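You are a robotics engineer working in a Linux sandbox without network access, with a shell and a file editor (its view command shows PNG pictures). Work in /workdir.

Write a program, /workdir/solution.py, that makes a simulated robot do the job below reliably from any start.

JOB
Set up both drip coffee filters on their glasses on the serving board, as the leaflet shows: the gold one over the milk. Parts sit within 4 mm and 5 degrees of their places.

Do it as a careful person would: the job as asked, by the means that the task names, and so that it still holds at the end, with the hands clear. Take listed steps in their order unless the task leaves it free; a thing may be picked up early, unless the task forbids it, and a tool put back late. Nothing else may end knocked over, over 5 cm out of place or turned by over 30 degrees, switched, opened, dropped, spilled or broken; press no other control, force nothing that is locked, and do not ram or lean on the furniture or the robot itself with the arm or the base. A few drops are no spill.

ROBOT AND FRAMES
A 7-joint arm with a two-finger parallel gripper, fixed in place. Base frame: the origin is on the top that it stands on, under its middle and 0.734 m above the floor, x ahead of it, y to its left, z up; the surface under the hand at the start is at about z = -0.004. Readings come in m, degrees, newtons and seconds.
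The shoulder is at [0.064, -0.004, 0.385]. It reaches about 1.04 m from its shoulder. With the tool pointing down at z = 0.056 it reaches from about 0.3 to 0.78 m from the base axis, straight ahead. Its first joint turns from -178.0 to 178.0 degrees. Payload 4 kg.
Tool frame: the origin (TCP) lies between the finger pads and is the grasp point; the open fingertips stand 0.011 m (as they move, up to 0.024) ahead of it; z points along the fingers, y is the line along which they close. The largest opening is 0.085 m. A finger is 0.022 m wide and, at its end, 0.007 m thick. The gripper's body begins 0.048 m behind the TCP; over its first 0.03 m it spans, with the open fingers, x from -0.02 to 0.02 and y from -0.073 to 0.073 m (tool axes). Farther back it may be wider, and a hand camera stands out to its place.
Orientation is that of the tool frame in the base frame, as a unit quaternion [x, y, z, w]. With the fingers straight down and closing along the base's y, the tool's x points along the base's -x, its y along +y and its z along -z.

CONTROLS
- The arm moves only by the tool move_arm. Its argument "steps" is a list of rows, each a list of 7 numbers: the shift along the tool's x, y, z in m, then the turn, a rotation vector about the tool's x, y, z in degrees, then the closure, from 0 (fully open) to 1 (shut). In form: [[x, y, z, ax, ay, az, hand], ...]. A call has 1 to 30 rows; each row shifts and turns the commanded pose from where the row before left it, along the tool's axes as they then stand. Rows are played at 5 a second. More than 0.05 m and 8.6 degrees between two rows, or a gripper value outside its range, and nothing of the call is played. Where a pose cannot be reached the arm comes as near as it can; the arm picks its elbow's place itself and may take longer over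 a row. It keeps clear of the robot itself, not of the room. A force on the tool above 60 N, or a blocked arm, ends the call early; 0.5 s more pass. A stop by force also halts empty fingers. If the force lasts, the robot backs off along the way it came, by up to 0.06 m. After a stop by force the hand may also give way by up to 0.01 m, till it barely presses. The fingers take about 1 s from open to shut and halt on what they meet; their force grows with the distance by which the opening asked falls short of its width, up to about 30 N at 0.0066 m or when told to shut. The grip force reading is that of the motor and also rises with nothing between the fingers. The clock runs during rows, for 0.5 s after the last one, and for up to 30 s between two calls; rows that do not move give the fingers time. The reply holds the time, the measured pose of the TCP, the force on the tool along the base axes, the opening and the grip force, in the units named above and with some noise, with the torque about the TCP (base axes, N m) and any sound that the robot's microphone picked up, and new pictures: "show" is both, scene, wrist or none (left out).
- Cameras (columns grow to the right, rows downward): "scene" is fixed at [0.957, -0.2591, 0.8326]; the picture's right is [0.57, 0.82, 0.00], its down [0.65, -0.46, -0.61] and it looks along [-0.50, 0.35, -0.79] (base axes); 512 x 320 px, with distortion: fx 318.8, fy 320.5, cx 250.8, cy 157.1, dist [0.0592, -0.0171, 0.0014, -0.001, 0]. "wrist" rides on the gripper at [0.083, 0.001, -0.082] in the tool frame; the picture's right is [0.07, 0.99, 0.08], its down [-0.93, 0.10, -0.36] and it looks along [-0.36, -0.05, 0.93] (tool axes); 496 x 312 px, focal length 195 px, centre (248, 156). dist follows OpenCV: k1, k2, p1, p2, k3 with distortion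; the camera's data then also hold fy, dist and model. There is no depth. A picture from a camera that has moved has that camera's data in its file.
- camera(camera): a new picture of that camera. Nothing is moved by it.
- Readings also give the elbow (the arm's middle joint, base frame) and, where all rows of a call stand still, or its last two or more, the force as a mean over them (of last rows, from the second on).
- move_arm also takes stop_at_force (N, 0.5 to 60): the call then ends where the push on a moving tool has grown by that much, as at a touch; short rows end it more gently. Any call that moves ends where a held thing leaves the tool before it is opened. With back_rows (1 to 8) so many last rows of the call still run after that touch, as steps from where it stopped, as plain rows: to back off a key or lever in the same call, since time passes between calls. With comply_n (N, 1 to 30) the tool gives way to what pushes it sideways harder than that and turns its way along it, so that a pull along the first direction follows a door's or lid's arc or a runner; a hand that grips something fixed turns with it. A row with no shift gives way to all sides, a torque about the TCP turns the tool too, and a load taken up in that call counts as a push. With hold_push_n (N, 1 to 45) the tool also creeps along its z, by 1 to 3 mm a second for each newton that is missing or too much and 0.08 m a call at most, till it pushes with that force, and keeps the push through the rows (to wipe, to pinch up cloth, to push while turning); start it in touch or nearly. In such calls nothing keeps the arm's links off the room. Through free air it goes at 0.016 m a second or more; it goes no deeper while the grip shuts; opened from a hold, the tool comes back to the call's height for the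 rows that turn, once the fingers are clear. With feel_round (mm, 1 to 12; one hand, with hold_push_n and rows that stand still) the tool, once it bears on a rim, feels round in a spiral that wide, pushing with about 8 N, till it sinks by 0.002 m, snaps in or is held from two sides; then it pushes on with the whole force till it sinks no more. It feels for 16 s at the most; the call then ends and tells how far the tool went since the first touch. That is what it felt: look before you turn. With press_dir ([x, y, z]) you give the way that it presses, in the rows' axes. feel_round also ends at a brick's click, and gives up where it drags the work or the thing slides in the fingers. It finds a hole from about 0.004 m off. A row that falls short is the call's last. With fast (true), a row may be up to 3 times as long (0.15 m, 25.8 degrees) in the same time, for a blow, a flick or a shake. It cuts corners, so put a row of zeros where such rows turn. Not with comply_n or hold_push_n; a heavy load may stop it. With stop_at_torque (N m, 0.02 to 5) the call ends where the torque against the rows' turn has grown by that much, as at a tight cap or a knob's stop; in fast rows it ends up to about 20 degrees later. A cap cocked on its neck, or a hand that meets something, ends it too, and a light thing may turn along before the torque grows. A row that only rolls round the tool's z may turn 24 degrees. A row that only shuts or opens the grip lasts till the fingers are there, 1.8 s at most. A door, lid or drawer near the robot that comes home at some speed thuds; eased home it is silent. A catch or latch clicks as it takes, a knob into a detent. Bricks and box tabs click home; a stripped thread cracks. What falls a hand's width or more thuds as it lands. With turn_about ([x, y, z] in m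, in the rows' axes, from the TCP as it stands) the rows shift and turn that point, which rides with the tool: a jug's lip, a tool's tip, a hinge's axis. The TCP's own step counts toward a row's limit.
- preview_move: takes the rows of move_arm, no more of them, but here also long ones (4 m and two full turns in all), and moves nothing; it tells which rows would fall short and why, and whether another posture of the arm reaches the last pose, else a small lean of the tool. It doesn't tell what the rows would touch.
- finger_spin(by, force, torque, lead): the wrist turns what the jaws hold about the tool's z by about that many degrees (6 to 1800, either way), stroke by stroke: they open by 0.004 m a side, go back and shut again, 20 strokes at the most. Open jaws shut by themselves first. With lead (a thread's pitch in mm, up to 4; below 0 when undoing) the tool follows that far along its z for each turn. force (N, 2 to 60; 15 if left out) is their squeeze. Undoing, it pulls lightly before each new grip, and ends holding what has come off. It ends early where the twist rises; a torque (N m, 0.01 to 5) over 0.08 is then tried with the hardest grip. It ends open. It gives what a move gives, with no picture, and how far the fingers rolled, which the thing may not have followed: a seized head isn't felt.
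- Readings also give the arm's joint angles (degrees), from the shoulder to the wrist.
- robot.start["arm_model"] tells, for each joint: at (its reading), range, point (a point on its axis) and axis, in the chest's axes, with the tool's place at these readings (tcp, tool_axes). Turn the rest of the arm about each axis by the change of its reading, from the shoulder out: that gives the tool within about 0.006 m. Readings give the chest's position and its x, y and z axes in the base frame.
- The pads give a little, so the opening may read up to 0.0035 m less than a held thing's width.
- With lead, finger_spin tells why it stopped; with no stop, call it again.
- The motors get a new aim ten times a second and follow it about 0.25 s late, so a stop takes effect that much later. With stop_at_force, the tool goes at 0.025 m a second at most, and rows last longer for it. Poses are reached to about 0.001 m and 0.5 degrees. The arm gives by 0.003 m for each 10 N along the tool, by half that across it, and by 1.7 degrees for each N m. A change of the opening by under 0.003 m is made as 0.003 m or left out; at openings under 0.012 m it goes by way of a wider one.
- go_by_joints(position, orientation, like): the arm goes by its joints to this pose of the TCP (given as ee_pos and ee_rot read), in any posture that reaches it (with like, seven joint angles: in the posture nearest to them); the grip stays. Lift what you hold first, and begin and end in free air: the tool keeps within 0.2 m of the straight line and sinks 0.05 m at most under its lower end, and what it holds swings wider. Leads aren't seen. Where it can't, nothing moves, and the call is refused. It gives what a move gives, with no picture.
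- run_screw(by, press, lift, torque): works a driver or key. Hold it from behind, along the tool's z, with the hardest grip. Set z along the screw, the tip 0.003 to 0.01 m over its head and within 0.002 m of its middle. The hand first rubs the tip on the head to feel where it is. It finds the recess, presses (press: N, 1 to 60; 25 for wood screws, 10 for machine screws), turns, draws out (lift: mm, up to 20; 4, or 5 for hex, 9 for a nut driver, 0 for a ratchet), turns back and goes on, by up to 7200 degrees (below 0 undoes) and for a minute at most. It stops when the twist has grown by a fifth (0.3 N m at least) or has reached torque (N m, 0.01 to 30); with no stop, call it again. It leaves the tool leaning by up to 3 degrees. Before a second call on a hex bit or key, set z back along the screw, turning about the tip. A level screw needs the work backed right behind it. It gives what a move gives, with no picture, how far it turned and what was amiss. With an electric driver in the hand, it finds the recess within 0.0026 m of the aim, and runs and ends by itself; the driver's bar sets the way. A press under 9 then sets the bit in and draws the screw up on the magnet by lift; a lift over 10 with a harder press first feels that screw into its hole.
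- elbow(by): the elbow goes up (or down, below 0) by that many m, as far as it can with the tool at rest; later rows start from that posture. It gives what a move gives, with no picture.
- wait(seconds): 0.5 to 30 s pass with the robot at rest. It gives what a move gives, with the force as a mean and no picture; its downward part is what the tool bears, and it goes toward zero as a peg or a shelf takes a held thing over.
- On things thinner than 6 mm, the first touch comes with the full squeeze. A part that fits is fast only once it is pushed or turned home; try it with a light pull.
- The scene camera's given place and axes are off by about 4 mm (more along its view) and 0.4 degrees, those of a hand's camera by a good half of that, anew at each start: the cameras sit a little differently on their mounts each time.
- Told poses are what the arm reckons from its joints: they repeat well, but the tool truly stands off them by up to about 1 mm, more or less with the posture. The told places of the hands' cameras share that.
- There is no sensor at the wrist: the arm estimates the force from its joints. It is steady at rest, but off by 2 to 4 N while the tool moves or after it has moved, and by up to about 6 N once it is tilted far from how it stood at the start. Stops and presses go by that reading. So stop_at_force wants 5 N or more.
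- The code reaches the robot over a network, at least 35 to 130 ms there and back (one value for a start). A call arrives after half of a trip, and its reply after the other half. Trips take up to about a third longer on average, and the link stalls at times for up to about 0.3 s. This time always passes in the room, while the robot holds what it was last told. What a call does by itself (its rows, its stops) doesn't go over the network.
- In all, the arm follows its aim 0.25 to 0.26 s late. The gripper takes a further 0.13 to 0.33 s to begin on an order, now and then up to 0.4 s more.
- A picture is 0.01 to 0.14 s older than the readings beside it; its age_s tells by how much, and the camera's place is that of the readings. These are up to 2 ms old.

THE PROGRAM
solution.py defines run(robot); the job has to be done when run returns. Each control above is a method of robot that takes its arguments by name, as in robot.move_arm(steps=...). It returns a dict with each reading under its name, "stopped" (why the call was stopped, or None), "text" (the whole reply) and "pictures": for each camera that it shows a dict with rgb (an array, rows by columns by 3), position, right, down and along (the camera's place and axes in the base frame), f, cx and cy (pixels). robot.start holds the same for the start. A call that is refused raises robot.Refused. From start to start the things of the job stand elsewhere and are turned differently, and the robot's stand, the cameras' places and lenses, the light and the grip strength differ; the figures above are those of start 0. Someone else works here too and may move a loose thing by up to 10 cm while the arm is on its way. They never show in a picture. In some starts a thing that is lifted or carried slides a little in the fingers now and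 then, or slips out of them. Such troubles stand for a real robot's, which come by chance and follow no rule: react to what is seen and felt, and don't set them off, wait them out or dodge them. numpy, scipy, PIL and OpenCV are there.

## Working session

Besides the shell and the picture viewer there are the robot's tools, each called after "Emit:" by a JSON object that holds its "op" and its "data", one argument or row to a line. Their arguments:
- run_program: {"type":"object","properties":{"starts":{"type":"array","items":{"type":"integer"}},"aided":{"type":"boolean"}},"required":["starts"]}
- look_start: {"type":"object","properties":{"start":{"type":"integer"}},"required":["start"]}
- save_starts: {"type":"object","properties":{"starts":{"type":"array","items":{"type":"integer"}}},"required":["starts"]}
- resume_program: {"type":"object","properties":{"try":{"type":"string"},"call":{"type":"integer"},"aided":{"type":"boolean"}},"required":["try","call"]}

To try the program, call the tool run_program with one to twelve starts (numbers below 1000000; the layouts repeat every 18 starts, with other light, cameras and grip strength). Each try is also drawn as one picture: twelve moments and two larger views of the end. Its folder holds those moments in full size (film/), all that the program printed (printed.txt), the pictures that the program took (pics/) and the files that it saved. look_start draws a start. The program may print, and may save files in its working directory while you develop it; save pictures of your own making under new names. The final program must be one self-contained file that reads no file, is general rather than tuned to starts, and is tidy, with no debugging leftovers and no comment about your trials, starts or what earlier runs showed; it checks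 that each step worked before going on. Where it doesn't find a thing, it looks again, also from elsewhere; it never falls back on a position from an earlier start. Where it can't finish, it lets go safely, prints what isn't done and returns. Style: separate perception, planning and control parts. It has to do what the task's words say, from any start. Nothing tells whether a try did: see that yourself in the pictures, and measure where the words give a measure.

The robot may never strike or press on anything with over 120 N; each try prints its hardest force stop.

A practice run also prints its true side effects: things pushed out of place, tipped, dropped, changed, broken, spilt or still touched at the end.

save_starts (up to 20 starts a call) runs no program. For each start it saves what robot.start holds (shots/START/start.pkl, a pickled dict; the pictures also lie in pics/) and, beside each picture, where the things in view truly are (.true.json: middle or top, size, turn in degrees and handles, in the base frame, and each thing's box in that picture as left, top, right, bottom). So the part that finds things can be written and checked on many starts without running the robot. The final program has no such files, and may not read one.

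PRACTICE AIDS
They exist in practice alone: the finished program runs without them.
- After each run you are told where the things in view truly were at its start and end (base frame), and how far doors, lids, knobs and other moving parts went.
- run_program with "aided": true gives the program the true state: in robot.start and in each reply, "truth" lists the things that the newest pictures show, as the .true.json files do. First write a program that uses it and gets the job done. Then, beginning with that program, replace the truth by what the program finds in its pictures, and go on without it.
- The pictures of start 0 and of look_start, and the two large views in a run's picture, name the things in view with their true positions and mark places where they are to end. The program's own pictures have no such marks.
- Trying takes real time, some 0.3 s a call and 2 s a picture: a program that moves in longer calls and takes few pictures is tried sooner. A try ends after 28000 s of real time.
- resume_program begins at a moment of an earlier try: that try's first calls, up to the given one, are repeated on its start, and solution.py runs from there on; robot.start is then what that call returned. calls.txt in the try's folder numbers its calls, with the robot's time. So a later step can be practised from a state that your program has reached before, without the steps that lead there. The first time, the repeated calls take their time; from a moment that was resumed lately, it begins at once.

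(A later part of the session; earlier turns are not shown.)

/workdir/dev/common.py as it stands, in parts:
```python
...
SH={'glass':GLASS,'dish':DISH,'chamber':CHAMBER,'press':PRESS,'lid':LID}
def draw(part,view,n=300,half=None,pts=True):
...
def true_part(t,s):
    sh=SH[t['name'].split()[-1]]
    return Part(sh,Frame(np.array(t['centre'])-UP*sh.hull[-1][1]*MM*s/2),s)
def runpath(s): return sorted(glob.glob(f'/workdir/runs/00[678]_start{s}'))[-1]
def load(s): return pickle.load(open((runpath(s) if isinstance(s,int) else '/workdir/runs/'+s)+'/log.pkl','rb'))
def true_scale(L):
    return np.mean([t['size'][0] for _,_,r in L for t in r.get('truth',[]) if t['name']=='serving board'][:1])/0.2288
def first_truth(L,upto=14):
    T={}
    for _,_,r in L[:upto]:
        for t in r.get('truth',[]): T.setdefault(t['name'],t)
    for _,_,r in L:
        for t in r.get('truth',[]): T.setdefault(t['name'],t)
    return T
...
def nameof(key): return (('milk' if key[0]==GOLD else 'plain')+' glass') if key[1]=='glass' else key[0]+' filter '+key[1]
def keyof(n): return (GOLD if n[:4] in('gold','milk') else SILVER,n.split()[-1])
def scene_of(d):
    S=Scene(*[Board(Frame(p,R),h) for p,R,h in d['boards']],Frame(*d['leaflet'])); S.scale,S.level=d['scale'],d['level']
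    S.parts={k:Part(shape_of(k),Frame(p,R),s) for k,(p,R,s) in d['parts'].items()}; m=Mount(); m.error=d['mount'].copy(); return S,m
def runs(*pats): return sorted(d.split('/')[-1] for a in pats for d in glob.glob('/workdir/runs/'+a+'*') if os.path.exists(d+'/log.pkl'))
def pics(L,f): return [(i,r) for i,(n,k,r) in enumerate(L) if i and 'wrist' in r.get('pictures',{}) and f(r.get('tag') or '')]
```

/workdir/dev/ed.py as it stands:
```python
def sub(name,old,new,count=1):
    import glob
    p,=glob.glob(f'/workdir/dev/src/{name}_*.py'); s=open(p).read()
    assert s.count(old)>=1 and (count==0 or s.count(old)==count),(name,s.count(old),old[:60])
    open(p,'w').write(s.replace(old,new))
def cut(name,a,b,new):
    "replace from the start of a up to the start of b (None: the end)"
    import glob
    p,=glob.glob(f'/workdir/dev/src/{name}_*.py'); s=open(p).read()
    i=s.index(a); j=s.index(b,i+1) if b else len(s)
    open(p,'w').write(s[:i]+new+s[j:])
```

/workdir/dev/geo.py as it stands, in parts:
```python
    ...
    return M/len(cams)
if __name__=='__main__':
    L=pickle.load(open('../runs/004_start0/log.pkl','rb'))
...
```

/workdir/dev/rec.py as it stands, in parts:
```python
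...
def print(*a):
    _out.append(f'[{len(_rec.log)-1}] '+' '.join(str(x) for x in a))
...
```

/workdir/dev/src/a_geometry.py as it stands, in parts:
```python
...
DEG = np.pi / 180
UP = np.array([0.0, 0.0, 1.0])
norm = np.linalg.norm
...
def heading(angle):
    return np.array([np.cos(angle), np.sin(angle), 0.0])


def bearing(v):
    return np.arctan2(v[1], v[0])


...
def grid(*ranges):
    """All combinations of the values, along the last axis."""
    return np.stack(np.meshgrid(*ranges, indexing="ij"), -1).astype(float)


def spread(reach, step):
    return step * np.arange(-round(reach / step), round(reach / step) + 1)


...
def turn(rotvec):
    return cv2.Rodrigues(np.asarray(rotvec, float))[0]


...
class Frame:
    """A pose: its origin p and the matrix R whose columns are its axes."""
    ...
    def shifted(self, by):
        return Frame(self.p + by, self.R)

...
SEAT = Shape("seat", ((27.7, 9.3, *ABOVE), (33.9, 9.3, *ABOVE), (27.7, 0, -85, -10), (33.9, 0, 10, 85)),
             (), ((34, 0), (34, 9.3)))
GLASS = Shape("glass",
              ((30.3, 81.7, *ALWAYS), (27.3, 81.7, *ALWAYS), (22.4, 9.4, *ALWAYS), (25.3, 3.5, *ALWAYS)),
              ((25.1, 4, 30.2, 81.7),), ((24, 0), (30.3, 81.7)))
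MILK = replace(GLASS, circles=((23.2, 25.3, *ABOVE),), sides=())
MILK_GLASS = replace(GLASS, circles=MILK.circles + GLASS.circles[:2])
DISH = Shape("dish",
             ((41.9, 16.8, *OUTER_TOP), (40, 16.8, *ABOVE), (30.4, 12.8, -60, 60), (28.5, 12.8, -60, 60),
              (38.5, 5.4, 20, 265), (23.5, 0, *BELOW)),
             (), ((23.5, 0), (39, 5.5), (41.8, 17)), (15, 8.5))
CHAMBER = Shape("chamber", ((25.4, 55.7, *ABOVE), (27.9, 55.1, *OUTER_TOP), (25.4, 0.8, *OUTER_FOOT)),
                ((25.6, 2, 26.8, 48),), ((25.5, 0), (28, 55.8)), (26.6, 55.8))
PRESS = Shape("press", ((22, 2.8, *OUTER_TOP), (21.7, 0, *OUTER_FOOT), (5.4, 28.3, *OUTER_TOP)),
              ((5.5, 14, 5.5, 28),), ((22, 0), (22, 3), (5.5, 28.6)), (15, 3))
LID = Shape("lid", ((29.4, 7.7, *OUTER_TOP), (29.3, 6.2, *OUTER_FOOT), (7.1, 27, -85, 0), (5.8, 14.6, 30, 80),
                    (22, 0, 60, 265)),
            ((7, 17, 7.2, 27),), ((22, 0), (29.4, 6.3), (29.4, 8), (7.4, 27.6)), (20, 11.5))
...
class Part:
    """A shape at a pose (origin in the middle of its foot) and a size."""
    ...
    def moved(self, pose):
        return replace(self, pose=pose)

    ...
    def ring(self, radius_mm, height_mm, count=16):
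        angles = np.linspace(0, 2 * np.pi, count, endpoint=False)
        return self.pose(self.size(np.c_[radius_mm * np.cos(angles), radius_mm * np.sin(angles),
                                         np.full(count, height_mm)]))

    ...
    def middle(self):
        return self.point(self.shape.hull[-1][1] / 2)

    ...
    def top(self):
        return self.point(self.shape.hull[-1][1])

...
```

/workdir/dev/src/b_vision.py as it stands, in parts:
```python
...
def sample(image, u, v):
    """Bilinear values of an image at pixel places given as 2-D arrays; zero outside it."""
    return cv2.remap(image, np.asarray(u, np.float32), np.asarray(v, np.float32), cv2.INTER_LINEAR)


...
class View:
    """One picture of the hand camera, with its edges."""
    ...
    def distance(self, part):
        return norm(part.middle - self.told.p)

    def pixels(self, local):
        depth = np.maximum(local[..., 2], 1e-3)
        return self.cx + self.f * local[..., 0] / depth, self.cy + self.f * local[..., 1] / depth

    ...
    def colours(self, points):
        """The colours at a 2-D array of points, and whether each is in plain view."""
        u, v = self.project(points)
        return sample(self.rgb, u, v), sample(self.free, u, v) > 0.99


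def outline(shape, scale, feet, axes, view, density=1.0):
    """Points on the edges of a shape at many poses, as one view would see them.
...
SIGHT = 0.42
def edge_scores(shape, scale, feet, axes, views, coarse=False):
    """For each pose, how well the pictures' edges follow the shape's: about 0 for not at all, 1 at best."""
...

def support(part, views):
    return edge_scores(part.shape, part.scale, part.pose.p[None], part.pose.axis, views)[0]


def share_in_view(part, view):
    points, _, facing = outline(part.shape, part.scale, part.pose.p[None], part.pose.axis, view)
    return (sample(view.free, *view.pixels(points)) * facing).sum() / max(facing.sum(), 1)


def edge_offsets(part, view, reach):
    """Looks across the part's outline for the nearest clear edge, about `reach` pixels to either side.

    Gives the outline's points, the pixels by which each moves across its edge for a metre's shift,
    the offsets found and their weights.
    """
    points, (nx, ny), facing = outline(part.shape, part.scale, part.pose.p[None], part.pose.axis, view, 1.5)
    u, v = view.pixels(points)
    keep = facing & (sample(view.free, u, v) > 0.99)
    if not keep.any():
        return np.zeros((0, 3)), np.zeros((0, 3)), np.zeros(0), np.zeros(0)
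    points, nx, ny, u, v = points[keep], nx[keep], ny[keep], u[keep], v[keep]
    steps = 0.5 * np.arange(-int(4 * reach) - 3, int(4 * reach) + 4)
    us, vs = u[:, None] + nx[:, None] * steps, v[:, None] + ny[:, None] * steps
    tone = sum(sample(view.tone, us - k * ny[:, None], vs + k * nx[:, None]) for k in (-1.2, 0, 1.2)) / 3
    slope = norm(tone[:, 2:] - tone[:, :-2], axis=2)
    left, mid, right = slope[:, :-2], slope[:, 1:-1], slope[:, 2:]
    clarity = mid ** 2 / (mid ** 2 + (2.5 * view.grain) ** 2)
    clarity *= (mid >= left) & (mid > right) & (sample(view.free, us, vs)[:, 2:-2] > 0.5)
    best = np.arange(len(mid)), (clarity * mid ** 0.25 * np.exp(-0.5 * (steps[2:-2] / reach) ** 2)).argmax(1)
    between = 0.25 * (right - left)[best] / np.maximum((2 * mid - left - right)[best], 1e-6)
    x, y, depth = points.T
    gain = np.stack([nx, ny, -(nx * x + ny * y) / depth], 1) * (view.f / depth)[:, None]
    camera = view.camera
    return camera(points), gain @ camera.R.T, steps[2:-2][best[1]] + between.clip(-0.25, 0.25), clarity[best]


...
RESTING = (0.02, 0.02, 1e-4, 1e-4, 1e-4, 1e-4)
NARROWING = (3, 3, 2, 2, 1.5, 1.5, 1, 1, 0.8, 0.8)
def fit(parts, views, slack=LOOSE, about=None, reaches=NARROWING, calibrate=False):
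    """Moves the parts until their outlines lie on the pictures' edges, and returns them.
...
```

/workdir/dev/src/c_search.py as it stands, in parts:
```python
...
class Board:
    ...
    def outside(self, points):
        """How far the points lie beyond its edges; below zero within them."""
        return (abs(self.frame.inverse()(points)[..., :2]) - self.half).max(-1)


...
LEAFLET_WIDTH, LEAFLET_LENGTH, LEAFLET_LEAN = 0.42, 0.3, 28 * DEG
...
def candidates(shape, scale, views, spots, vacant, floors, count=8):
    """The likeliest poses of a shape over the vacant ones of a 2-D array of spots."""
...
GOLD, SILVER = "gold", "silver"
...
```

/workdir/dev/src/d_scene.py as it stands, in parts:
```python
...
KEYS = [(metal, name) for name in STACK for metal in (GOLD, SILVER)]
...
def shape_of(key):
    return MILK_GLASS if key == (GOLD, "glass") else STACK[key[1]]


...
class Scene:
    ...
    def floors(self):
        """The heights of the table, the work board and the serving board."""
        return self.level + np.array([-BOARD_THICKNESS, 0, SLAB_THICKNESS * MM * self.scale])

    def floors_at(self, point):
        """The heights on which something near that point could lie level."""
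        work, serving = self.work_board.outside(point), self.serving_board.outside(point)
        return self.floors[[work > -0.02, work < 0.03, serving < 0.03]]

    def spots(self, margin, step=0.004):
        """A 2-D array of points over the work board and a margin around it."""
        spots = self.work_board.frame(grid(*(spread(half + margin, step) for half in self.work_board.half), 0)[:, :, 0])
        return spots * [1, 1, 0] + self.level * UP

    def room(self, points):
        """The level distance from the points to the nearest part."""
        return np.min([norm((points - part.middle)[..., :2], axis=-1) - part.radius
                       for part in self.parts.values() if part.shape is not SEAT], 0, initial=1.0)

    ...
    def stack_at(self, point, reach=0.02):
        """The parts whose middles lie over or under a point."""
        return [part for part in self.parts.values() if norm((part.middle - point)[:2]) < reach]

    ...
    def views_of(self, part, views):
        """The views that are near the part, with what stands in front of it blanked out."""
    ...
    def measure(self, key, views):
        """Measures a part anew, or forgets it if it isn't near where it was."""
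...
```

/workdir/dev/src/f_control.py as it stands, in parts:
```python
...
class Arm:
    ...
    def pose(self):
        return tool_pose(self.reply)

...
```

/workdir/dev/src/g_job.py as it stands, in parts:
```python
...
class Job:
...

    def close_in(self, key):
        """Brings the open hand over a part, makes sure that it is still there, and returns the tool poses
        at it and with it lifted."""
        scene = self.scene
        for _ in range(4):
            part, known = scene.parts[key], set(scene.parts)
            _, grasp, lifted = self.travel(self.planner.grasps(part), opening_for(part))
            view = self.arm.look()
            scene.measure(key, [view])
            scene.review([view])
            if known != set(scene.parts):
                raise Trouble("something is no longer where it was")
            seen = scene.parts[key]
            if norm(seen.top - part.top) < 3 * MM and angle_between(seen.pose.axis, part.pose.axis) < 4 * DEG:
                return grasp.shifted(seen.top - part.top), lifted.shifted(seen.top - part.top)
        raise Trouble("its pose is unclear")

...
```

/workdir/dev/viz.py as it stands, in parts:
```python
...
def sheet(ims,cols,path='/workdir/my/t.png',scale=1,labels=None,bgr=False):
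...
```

View /workdir/my/t.png

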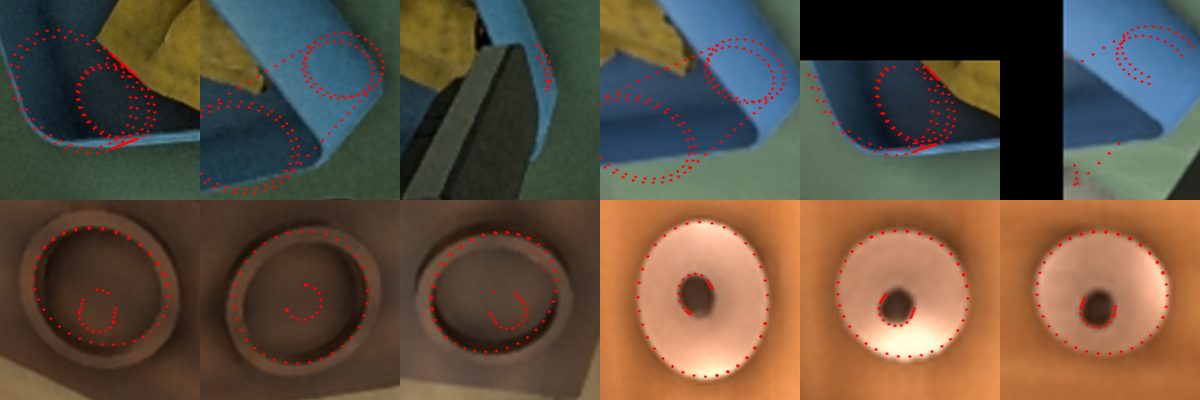

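```bash
cd /workdir/dev; cat >> common.py <<'E'
OLD=[runpath(s).split('/')[-1] for s in range(18)]
def calibrated(d,L):
    "scene and mount of a run, with the height error taken out"
    if d in OLD: S,m=scene_of(pickle.load(open(f"/tmp/snap{d.split('start')[1]}.pkl",'rb')))
    else: S,m=scene_of(next(r['snap'] for _,_,r in L if (r.get('tag') or '').startswith('advance')))
    T=first_truth(L,36); dz=np.median([T[nameof(k)]['centre'][2]-p.middle[2] for k,p in S.parts.items() if k[1]!='seat'])
    if abs(dz)>.003:
        m.error[:3]+=dz*UP@View(L[0][2],m).told.R; S.level+=dz; S.parts={k:p.moved(p.pose.shifted(dz*UP)) for k,p in S.parts.items()}
    return S,m,T
def survey_views(d,L,m): return [View(r,m) for i,r in pics(L,lambda t:t in(('survey','seats') if d in OLD else('take_stock/survey','take_stock')))]
def par(f,items):
    import multiprocessing as mp
    with mp.get_context('fork').Pool(2) as p: return p.map(f,items,1)
E
cp /tmp/snap*.pkl /tmp/cal*.pkl old/; cat > t.py <<'E'
from common import *
np.set_printoptions(precision=2)
def one(d):
    L=load(d); S,m,T=calibrated(d,L); V=survey_views(d,L,m); out={}
    for n,t in T.items():
        if n.split()[-1] in SH and 'glass' not in n:
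            p=S.parts[keyof(n)]
            if norm(p.middle-t['centre'])>.004: p=true_part(t,S.scale)
            c=np.log(np.vstack([c[s] for v in V if v.distance(p)<SIGHT for c,s in [v.colours(p.ring(*p.shape.paint)[None])]])+4)
            out[keyof(n)]=np.median(c[:,:2]-c[:,2:],0)
    O=[View(r,m) for i,r in pics(L,lambda t:t=='over' or 'find_work_place' in t)]
    pts=(S.leaflet@Frame(np.zeros(3),turn([-LEAFLET_LEAN,0,0])))(grid(spread(.18,.01),0,.15+spread(.12,.01))[:,0])
    c=np.log(np.vstack([c[s] for v in V+O for c,s in [v.colours(pts)]])+4)
    return d,out,np.median(c[:,:2]-c[:,2:],0)
R=par(one,OLD+runs('012'))
W=np.array([w for _,_,w in R]); print('white',W.min(0),W.max(0))
for name in('dish','chamber','press','lid'):
    G,Sv=(np.array([o[m,name] for _,o,_ in R]) for m in(GOLD,SILVER))
    print(name,'raw gold min',G.min(0),'silver max',Sv.max(0),'| balanced',(G-W).min(0),(Sv-W).max(0),'| pair diff min',(G-Sv).min(0))
E
python t.py
cat > t2.py <<'E'
from common import *
np.set_printoptions(precision=3)
for d,key in(('012_start1',(SILVER,'glass')),('012_start22',(SILVER,'glass')),('012_start22',(GOLD,'lid'))):
    L=load(d); S,m,T=calibrated(d,L); V=survey_views(d,L,m); del S.parts[key]; spots=S.spots(.1); sh=shape_of(key); t=T[nameof(key)]; o=[]
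    for g in candidates(sh,S.scale,V,spots,S.room(spots)>.012,S.floors[:2],14):
        seen=S.views_of(g,V); p=measure(g,seen,S.floors_at(g.middle))
        o.append(f"{edge_scores(replace(sh,circles=sh.circles[:2],sides=()),S.scale,g.pose.p[None],UP,V,True)[0]:.2f}>{support(p,seen):.2f} t{p.tilt/DEG:.0f} e{norm(g.middle-t['centre'])*1000:.0f}>{norm(p.middle-t['centre'])*1000:.0f}")
    p=true_part(t,S.scale); print(d,key,'true',round(support(p,S.views_of(p,V)),2),'milk',round(support(replace(p,shape=MILK),S.views_of(p,V)),2),' | '.join(o))
E
python t2.py
```

```text
012_start1 ('silver', 'glass') true 0.26 milk 0.04 0.29>0.40 t11 e364>367 | 0.25>0.24 t0 e225>230 | 0.24>0.25 t23 e155>158 | 0.23>0.36 t0 e1>2 | 0.23>0.22 t13 e187>182 | 0.20>0.18 t22 e432>434 | 0.19>0.22 t24 e408>417 | 0.19>0.27 t10 e381>385 | 0.19>0.20 t23 e377>380 | 0.18>0.15 t25 e147>158 | 0.17>0.19 t21 e396>390 | 0.16>0.13 t21 e335>337 | 0.16>0.14 t22 e412>407 | 0.15>0.10 t22 e238>231
012_start22 ('silver', 'glass') true 0.41 milk 0.09 0.43>0.35 t4 e111>114 | 0.42>0.34 t1 e138>139 | 0.37>0.42 t0 e1>0 | 0.30>0.28 t22 e304>307 | 0.30>0.51 t12 e294>297 | 0.28>0.27 t1 e283>290 | 0.28>0.31 t25 e129>130 | 0.28>0.18 t5 e459>463 | 0.27>0.00 t0 e361>372 | 0.24>0.31 t25 e486>502 | 0.23>0.26 t25 e344>349 | 0.22>0.27 t10 e158>167 | 0.22>0.16 t11 e114>110 | 0.22>0.23 t11 e130>134
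012_start22 ('gold', 'lid') true 0.58 milk 0.0 0.68>0.59 t18 e290>290 | 0.63>0.54 t11 e384>379 | 0.39>0.34 t13 e288>288 | 0.38>0.40 t26 e722>719 | 0.37>0.57 t18 e19>16 | 0.34>0.50 t34 e711>717 | 0.33>0.31 t11 e441>442 | 0.33>0.27 t0 e483>487 | 0.31>0.19 t3 e99>108 | 0.31>0.25 t18 e59>59 | 0.30>0.30 t21 e341>341 | 0.28>0.37 t32 e189>193 | 0.27>0.40 t11 e767>768 | 0.26>0.21 t21 e546>551
numpy/_core/fromnumeric.py:3860: RuntimeWarning: Mean of empty slice.
  return _methods._mean(a, axis=axis, dtype=dtype,
numpy/_core/_methods.py:136: RuntimeWarning: invalid value encountered in divide
  ret = um.true_divide(
multiprocessing.pool.RemoteTraceback: 
"""
Traceback (most recent call last):
  File "/workdir/dev/t.py", line 7, in one
    p=S.parts[keyof(n)]
      ~~~~~~~^^^^^^^^^^
KeyError: ('silver', 'press')
"""

The above exception was the direct cause of the following exception:

Traceback (most recent call last):
  File "/workdir/dev/t.py", line 15, in <module>
    R=par(one,OLD+runs('012'))
  File "/workdir/dev/common.py", line 54, in par
    with mp.get_context('fork').Pool(2) as p: return p.map(f,items,1)
                                                     ~~~~~^^^^^^^^^^^
KeyError: ('silver', 'press')
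```

```bash
cd /workdir/dev; python - <<'E'
s=open('t.py').read()
s=s.replace("p=S.parts[keyof(n)]\n","p=S.parts.get(keyof(n))\n            if p is None: print(d,'missing',n,t['tilt'])\n").replace("if norm(p.middle","if p is None or norm(p.middle").replace("c=np.log(np.vstack([c[s] for v in V+O for c,s in [v.colours(pts)]])+4)","c=np.log(np.vstack([c[s] for v in V+O for c,s in [v.colours(pts)]])+4)")
open('t.py','w').write(s)
E
python t.py 2>&1 | grep -v "Warn\|_mean\|true_div"
cat > mkA.py <<'E'
from common import *
def one(d):
    L=load(d); S,m,T=calibrated(d,L); V=survey_views(d,L,m); S.parts={k:p for k,p in S.parts.items() if k[1]=='seat'}; spots=S.spots(.1); out=[]
    for sh in (CHAMBER, DISH, LID, MILK_GLASS, PRESS, GLASS):
        keys=[k for k in KEYS if shape_of(k) is sh]
        for g in candidates(sh,S.scale,V,spots,(S.room(spots)>.012)&(S.serving_board.outside(spots)>0),S.level+np.array([-.0115,-.0057,0]),10):
            p=measure(g,S.views_of(g,V),S.floors_at(g.middle)); k=min(keys,key=lambda k:norm(p.middle-T[nameof(k)]['centre']))
            out.append((k,g.pose.p,p.pose.p,p.pose.R,norm(p.middle-T[nameof(k)]['centre'])))
        for k in keys: S.parts[k]=replace(true_part(T[nameof(k)],S.scale),shape=sh)
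    return d,out
R=par(one,OLD+runs('012')); pickle.dump(R,open('/tmp/A.pkl','wb'))
for d,out in R:
    for k in KEYS[2:]:
        e=min([o[4] for o in out if o[0]==k],default=1)
        if e>.003: print(d,k,round(e*1000))
E
time python mkA.py
```

```text
012_start27 missing silver filter press 20
012_start27 missing silver filter lid 0
white [0.06 0.02] [0.62 0.28]
dish raw gold min [0.68 0.57] silver max [0.51 0.21] | balanced [0.47 0.46] [-0.01 -0.01] | pair diff min [0.51 0.5 ]
chamber raw gold min [0.63 0.52] silver max [0.48 0.21] | balanced [0.51 0.36] [-0.01 -0.01] | pair diff min [0.58 0.44]
press raw gold min [1.25 0.97] silver max [0.58 0.26] | balanced [1.04 0.82] [-0.02 -0.01] | pair diff min [1.09 0.84]
lid raw gold min [nan nan] silver max [0.57 0.24] | balanced [nan nan] [-0.02 -0.02] | pair diff min [nan nan]
012_start22 ('gold', 'lid') 16
real	3m21.605s
user	6m15.011s
sys	0m17.940s
```

```bash
cd /workdir/dev; cat > scores.py <<'E'
from common import *
def variants(part,view):
    "sums over the seen outline of several agreement measures, the count seen, and the count facing"
    points,(nx,ny),facing=outline(part.shape,part.scale,part.pose.p[None],part.pose.axis,view,1.0)
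    u,v=view.pixels(points); e=sample(view.edges,u,v); seen=(e[...,2]>.99)&facing
    c=e[...,0]*(nx*nx-ny*ny)+e[...,1]*2*nx*ny; sat=np.hypot(e[...,0],e[...,1])+1e-6
    ori=(c/sat).clip(0)**6
    u,v,nx,ny=u[0],v[0],nx[0],ny[0]; st=np.arange(-3,3.1,.5)
    us,vs=u[:,None]+nx[:,None]*st,v[:,None]+ny[:,None]*st
    tone=sum(sample(view.tone,us-k*ny[:,None],vs+k*nx[:,None]) for k in(-1.2,0,1.2))/3
    sl=norm(tone[:,2:]-tone[:,:-2],axis=2)  # index 5 = centre
    inner=sl[:,4:7].max(1); peak=inner>=np.maximum(sl[:,3],sl[:,7]); cl=inner**2/(inner**2+(2.5*view.grain)**2); cl2=inner**2/(inner**2+(1.5*view.grain)**2)
    inner2=sl[:,3:8].max(1); prom=(inner2-np.maximum(sl[:,1:4].min(1),sl[:,7:10].min(1))).clip(0); pc=prom**2/(prom**2+(1.0*view.grain)**2)
    f=[c[0],sat[0]*ori[0],cl*peak,cl*peak*ori[0],cl2*peak*ori[0],ori[0]*peak,pc*ori[0],pc*(c/sat)[0]]
    return np.array([(x*seen[0]).sum() for x in f]+[seen.sum(),facing.sum()])
NAMES='now sharp peak peak*ori peak2*ori flat prom*ori prom*cos'.split()
def total(X,prior):
    if len(X)==0: return np.zeros(len(NAMES))
    return X[:,:-2].sum(0)/(X[:,-2].sum()+prior*X[:,-1].max()+1e-6)
E
cat > t.py <<'E'
from scores import *
def one(a):
    d,out=a; L=load(d); S,m,T=calibrated(d,L); V=survey_views(d,L,m); S.parts={}; res=[]
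    for sh in (CHAMBER, DISH, LID, MILK_GLASS, PRESS, GLASS):
        for k,g,p,R,e in out:
            if shape_of(k) is sh:
                q=Part(sh,Frame(p,R),S.scale)
                if S.room(q.middle)>.012: res.append((d,k,e,q.tilt,S.work_board.outside(p),np.array([variants(q,v) for v in S.views_of(q,V)])))
        for k in KEYS[2:]:
            if shape_of(k) is sh: S.parts[k]=replace(true_part(T[nameof(k)],S.scale),shape=sh)
    return res
pickle.dump(sum(par(one,pickle.load(open('/tmp/A.pkl','rb'))),[]),open('/tmp/A2.pkl','wb'))
E
python t.py; cat > t2.py <<'E'
from scores import *
np.set_printoptions(precision=2)
R=pickle.load(open('/tmp/A2.pkl','rb')); print(NAMES)
for sh in (CHAMBER, DISH, LID, MILK_GLASS, PRESS, GLASS):
  for prior in(.3,1):
    P=np.array([total(r[5],prior) for r in R if shape_of(r[1]) is sh and r[2]<.003]); N=np.array([total(r[5],prior) for r in R if shape_of(r[1]) is sh and r[2]>.035])
    print(sh.name,prior,'Pmin',P.min(0),'Nmax',N.max(0),'ratio',np.percentile(P,5,0)/np.percentile(N,99,0))
E
python t2.py
```

```text
['now', 'sharp', 'peak', 'peak*ori', 'peak2*ori', 'flat', 'prom*ori', 'prom*cos']
chamber 0.3 Pmin [0.68 0.59 0.52 0.38 0.39 0.39 0.51 0.59] Nmax [0.5  0.38 0.44 0.27 0.28 0.29 0.41 0.54] ratio [1.42 1.69 1.32 1.76 1.73 1.71 1.44 1.25]
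chamber 1 Pmin [0.59 0.52 0.45 0.34 0.34 0.34 0.44 0.51] Nmax [0.42 0.32 0.36 0.23 0.23 0.24 0.35 0.47] ratio [1.45 1.77 1.37 1.95 1.91 1.87 1.53 1.33]
dish 0.3 Pmin [0.69 0.59 0.51 0.4  0.4  0.4  0.55 0.64] Nmax [0.63 0.52 0.41 0.32 0.34 0.35 0.42 0.49] ratio [1.14 1.22 1.35 1.47 1.43 1.39 1.47 1.43]
dish 1 Pmin [0.53 0.49 0.44 0.35 0.35 0.36 0.44 0.48] Nmax [0.57 0.47 0.36 0.29 0.3  0.32 0.37 0.43] ratio [1.05 1.14 1.31 1.45 1.42 1.38 1.38 1.36]
lid 0.3 Pmin [0.69 0.55 0.73 0.53 0.53 0.53 0.57 0.73] Nmax [0.44 0.33 0.44 0.26 0.28 0.31 0.31 0.42] ratio [1.69 1.86 1.77 2.53 2.46 2.27 2.01 1.87]
lid 1 Pmin [0.49 0.42 0.54 0.39 0.4  0.4  0.44 0.53] Nmax [0.39 0.29 0.38 0.24 0.26 0.29 0.29 0.37] ratio [1.53 1.55 1.63 2.19 2.12 1.97 1.71 1.63]
glass 0.3 Pmin [0.49 0.4  0.53 0.38 0.41 0.43 0.43 0.53] Nmax [0.45 0.37 0.54 0.36 0.39 0.42 0.41 0.52] ratio [1.23 1.21 1.11 1.19 1.19 1.18 1.22 1.19]
glass 1 Pmin [0.41 0.34 0.47 0.33 0.35 0.36 0.39 0.47] Nmax [0.41 0.34 0.49 0.32 0.35 0.38 0.36 0.47] ratio [1.21 1.19 1.06 1.14 1.14 1.12 1.16 1.13]
press 0.3 Pmin [0.49 0.4  0.62 0.35 0.36 0.36 0.44 0.54] Nmax [0.35 0.31 0.44 0.26 0.32 0.39 0.32 0.42] ratio [1.8  1.74 1.61 1.79 1.57 1.38 1.71 1.64]
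press 1 Pmin [0.37 0.31 0.47 0.27 0.27 0.27 0.33 0.41] Nmax [0.33 0.29 0.38 0.24 0.28 0.34 0.3  0.38] ratio [1.8  1.74 1.61 1.77 1.53 1.35 1.7  1.6 ]
glass 0.3 Pmin [0.29 0.23 0.37 0.22 0.26 0.3  0.25 0.34] Nmax [0.39 0.3  0.31 0.17 0.18 0.19 0.21 0.31] ratio [1.01 1.13 1.4  1.58 1.81 1.91 1.34 1.25]
glass 1 Pmin [0.25 0.2  0.32 0.19 0.23 0.26 0.22 0.29] Nmax [0.26 0.2  0.26 0.11 0.12 0.13 0.16 0.24] ratio [1.15 1.23 1.45 1.79 2.03 2.08 1.46 1.33]
```

```bash
cd /workdir/dev; python - <<'E'
from ed import *
cut('b','def support(part','def share_in_view','''def agreement(part, views):
    return edge_scores(part.shape, part.scale, part.pose.p[None], part.pose.axis, views)[0]


''')
cut('b','def edge_offsets','\n\nLOOSE =','''def cross_sections(part, view, steps):
    """Cuts across the part's outline where it is in plain view, at these steps in pixels.

    Gives the outline's points in the camera's frame, its normals in the picture, and the steepness
    of the picture at each step but the first and the last.
    """
    points, (nx, ny), facing = outline(part.shape, part.scale, part.pose.p[None], part.pose.axis, view, 1.5)
    points, nx, ny = points[0], nx.T, ny.T
    u, v = view.pixels(points[:, None])
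    us, vs = u + nx * steps, v + ny * steps
    tone = sum(sample(view.tone, us - k * ny, vs + k * nx) for k in (-1.2, 0, 1.2)) / 3
    slope = norm(tone[:, 2:] - tone[:, :-2], axis=2) * (sample(view.free, us, vs)[:, 1:-1] > 0.5)
    keep = facing[0] & (sample(view.free, u, v)[:, 0] > 0.99)
    return points[keep], np.c_[nx, ny][keep], slope[keep]


def support(part, views):
    """The share of the part's outline that lies right on an edge of its own direction, however faint.
    It comes out lower where little of the part was seen."""
    hits, seen = 0.0, 60
    for view in views:
        points, normals, slope = cross_sections(part, view, spread(1.5, 0.5))
        if len(points):
            edges = sample(view.edges, *view.pixels(points[None]))[0]
            aligned = np.cos(np.arctan2(edges[:, 1], edges[:, 0]) - 2 * bearing(normals.T)).clip(0) ** 6
            hits += aligned @ (slope[:, 1:4].max(1) > slope[:, [0, 4]].max(1))
            seen += len(points)
    return hits / seen


def edge_offsets(part, view, reach):
    """Looks across the part's outline for the nearest clear edge, about `reach` pixels to either side.

    Gives the outline's points, the pixels by which each moves across its edge for a metre's shift,
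    the offsets found and their weights.
    """
    steps = spread(2 * reach + 1.5, 0.5)
    points, normals, slope = cross_sections(part, view, steps)
    left, mid, right = slope[:, :-2], slope[:, 1:-1], slope[:, 2:]
    clarity = mid ** 2 / (mid ** 2 + (2.5 * view.grain) ** 2) * ((mid >= left) & (mid > right) & (left * right > 0))
    best = np.arange(len(mid)), (clarity * mid ** 0.25 * np.exp(-0.5 * (steps[2:-2] / reach) ** 2)).argmax(1)
    between = 0.25 * (right - left)[best] / np.maximum((2 * mid - left - right)[best], 1e-6)
    depth, camera = points[:, 2:], view.camera
    gain = np.c_[normals, -(normals * points[:, :2] / depth).sum(1)] * view.f / depth
    return camera(points), gain @ camera.R.T, steps[2:-2][best[1]] + between.clip(-0.25, 0.25), clarity[best]
''')
sub('c','support(','agreement(',0)
E
cat > mkB.py <<'E'
# single-view evidence for parts that are there, and for places they are not at
from common import *
def truth_scene(S,T):
    for nm,t in T.items():
        if nm.split()[-1] in SH: S.parts[keyof(nm)]=replace(true_part(t,S.scale),shape=shape_of(keyof(nm)))
def one(d):
    L=load(d); S,m,T0=calibrated(d,L); T=dict(T0); res=[]; rng=np.random.default_rng(0); seats={k:p for k,p in S.parts.items() if k[1]=='seat'}; n=0
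    for i,(_,_,r) in enumerate(L):
        for t in r.get('truth',[]): T[t['name']]=t
        tag=r.get('tag') or ''
        if 'wrist' not in r.get('pictures',{}) or not(tag.split(' ')[0] in('hover','check') or 'close_in' in tag or 'inspect' in tag): continue
        if norm(np.subtract(T['serving board']['centre'],T0['serving board']['centre']))>.002: break
        n+=1
        if n%2 and d in OLD or n>24: continue
        v=View(r,m); truth_scene(S,T)
        for key,p in list(S.parts.items()):
            cover=[o for o in S.stack_at(p.pose.p) if o.top[2]>p.top[2]]
            if cover or (p.shape is not SEAT and T[nameof(key)]['tilt']): continue
            name=key[1]+('M' if p.shape is MILK_GLASS else '')
            for label,q in((1,p),(0,p.moved(p.pose.shifted(rng.uniform(.025,.08)*heading(rng.uniform(0,7)))))):
                if v.distance(q)>.8*SIGHT: continue
                S.parts[key]=q; w=S.views_of(q,[v]); S.parts[key]=p; sh=share_in_view(q,w[0])
                if sh>.6 and (label or min(norm((o.middle-q.middle)[:2]) for o in S.parts.values() if o is not p)>.05):
                    f,=fit([q],w,RESTING,reaches=NARROWING[4:]); g=f if label else measure(q,w,[q.pose.p[2]])
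                    res.append((d,i,name,label,agreement(q,w),support(q,w),support(f,w),support(g,w),norm(f.middle-q.middle)*1000,v.distance(q),sh))
    return res
if __name__=='__main__':
  R=sum(par(one,OLD+runs('011','012')),[]); pickle.dump(R,open('/tmp/B.pkl','wb')); np.set_printoptions(precision=2)
  for name in sorted({r[2] for r in R}):
    P,N=(np.array([r[4:9] for r in R if r[2]==name and r[3]==l]) for l in(1,0))
    print(name,len(P),len(N),'P min',P.min(0)[:3],'2%',np.percentile(P,2,0)[:3],'50%',np.median(P,0)[:3],'shift99',np.percentile(P[:,4],[90,99,100]),'N 98%',np.percentile(N,98,0)[:4],'max',N.max(0)[:4])
E
time python mkB.py
```

```text
chamber 412 278 P min [0.59 0.09 0.2 ] 2% [0.67 0.18 0.3 ] 50% [0.83 0.36 0.46] shift99 [1.26 1.75 2.33] N 98% [0.16 0.09 0.1  0.2 ] max [0.24 0.12 0.12 0.27]
dish 158 76 P min [0.64 0.19 0.29] 2% [0.71 0.26 0.34] 50% [0.86 0.45 0.56] shift99 [1.27 1.77 2.53] N 98% [0.13 0.09 0.08 0.18] max [0.15 0.11 0.1  0.22]
glass 128 68 P min [0.18 0.13 0.18] 2% [0.22 0.15 0.21] 50% [0.66 0.42 0.53] shift99 [1.18 1.58 1.77] N 98% [0.17 0.11 0.11 0.19] max [0.18 0.12 0.12 0.22]
glassM 103 65 P min [0.41 0.16 0.33] 2% [0.45 0.16 0.37] 50% [0.7  0.41 0.55] shift99 [1.29 1.63 2.36] N 98% [0.14 0.1  0.1  0.18] max [0.24 0.1  0.16 0.2 ]
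lid 156 123 P min [0.72 0.17 0.39] 2% [0.75 0.19 0.42] 50% [0.92 0.45 0.57] shift99 [1.27 1.88 1.98] N 98% [0.14 0.08 0.11 0.15] max [0.27 0.13 0.16 0.19]
press 235 178 P min [0.42 0.07 0.25] 2% [0.49 0.14 0.28] 50% [0.69 0.34 0.4 ] shift99 [1.54 2.49 3.22] N 98% [0.12 0.1  0.12 0.17] max [0.22 0.11 0.15 0.24]
seat 79 64 P min [0.49 0.22 0.32] 2% [0.5  0.24 0.34] 50% [0.74 0.44 0.46] shift99 [1.31 2.06 2.37] N 98% [0.15 0.09 0.09 0.14] max [0.18 0.1  0.1  0.15]
real	0m22.737s
user	0m42.661s
sys	0m0.686s
```

```bash
cd /workdir/dev; cat > t.py <<'E'
from mkB import *
R=pickle.load(open('/tmp/B.pkl','rb')); ims=[]; lab=[]; seen=set()
for name,col,n in(('glass',4,8),('chamber',6,4)):
  c=0
  for r in sorted((r for r in R if r[2]==name and r[3]),key=lambda r:r[col]):
    if (r[0],name) in seen or c>=n: continue
    seen.add((r[0],name)); c+=1; L=load(r[0]); S,m,T=calibrated(r[0],L)
    for _,_,x in L[:r[1]+1]:
        for t in x.get('truth',[]): T[t['name']]=t
    truth_scene(S,T); v=View(L[r[1]][2],m); p=min((p for k,p in S.parts.items() if k[1]==name),key=lambda p:abs(v.distance(p)-r[9]))
    ims.append(draw(p,S.views_of(p,[v])[0],290)); lab.append(f"{r[0][4:]} {r[1]} {r[4]:.2f} {r[6]:.2f} g{v.grain:.2f}")
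sheet(ims,4,labels=lab)
E
python t.py
```

```text
(no output)
```

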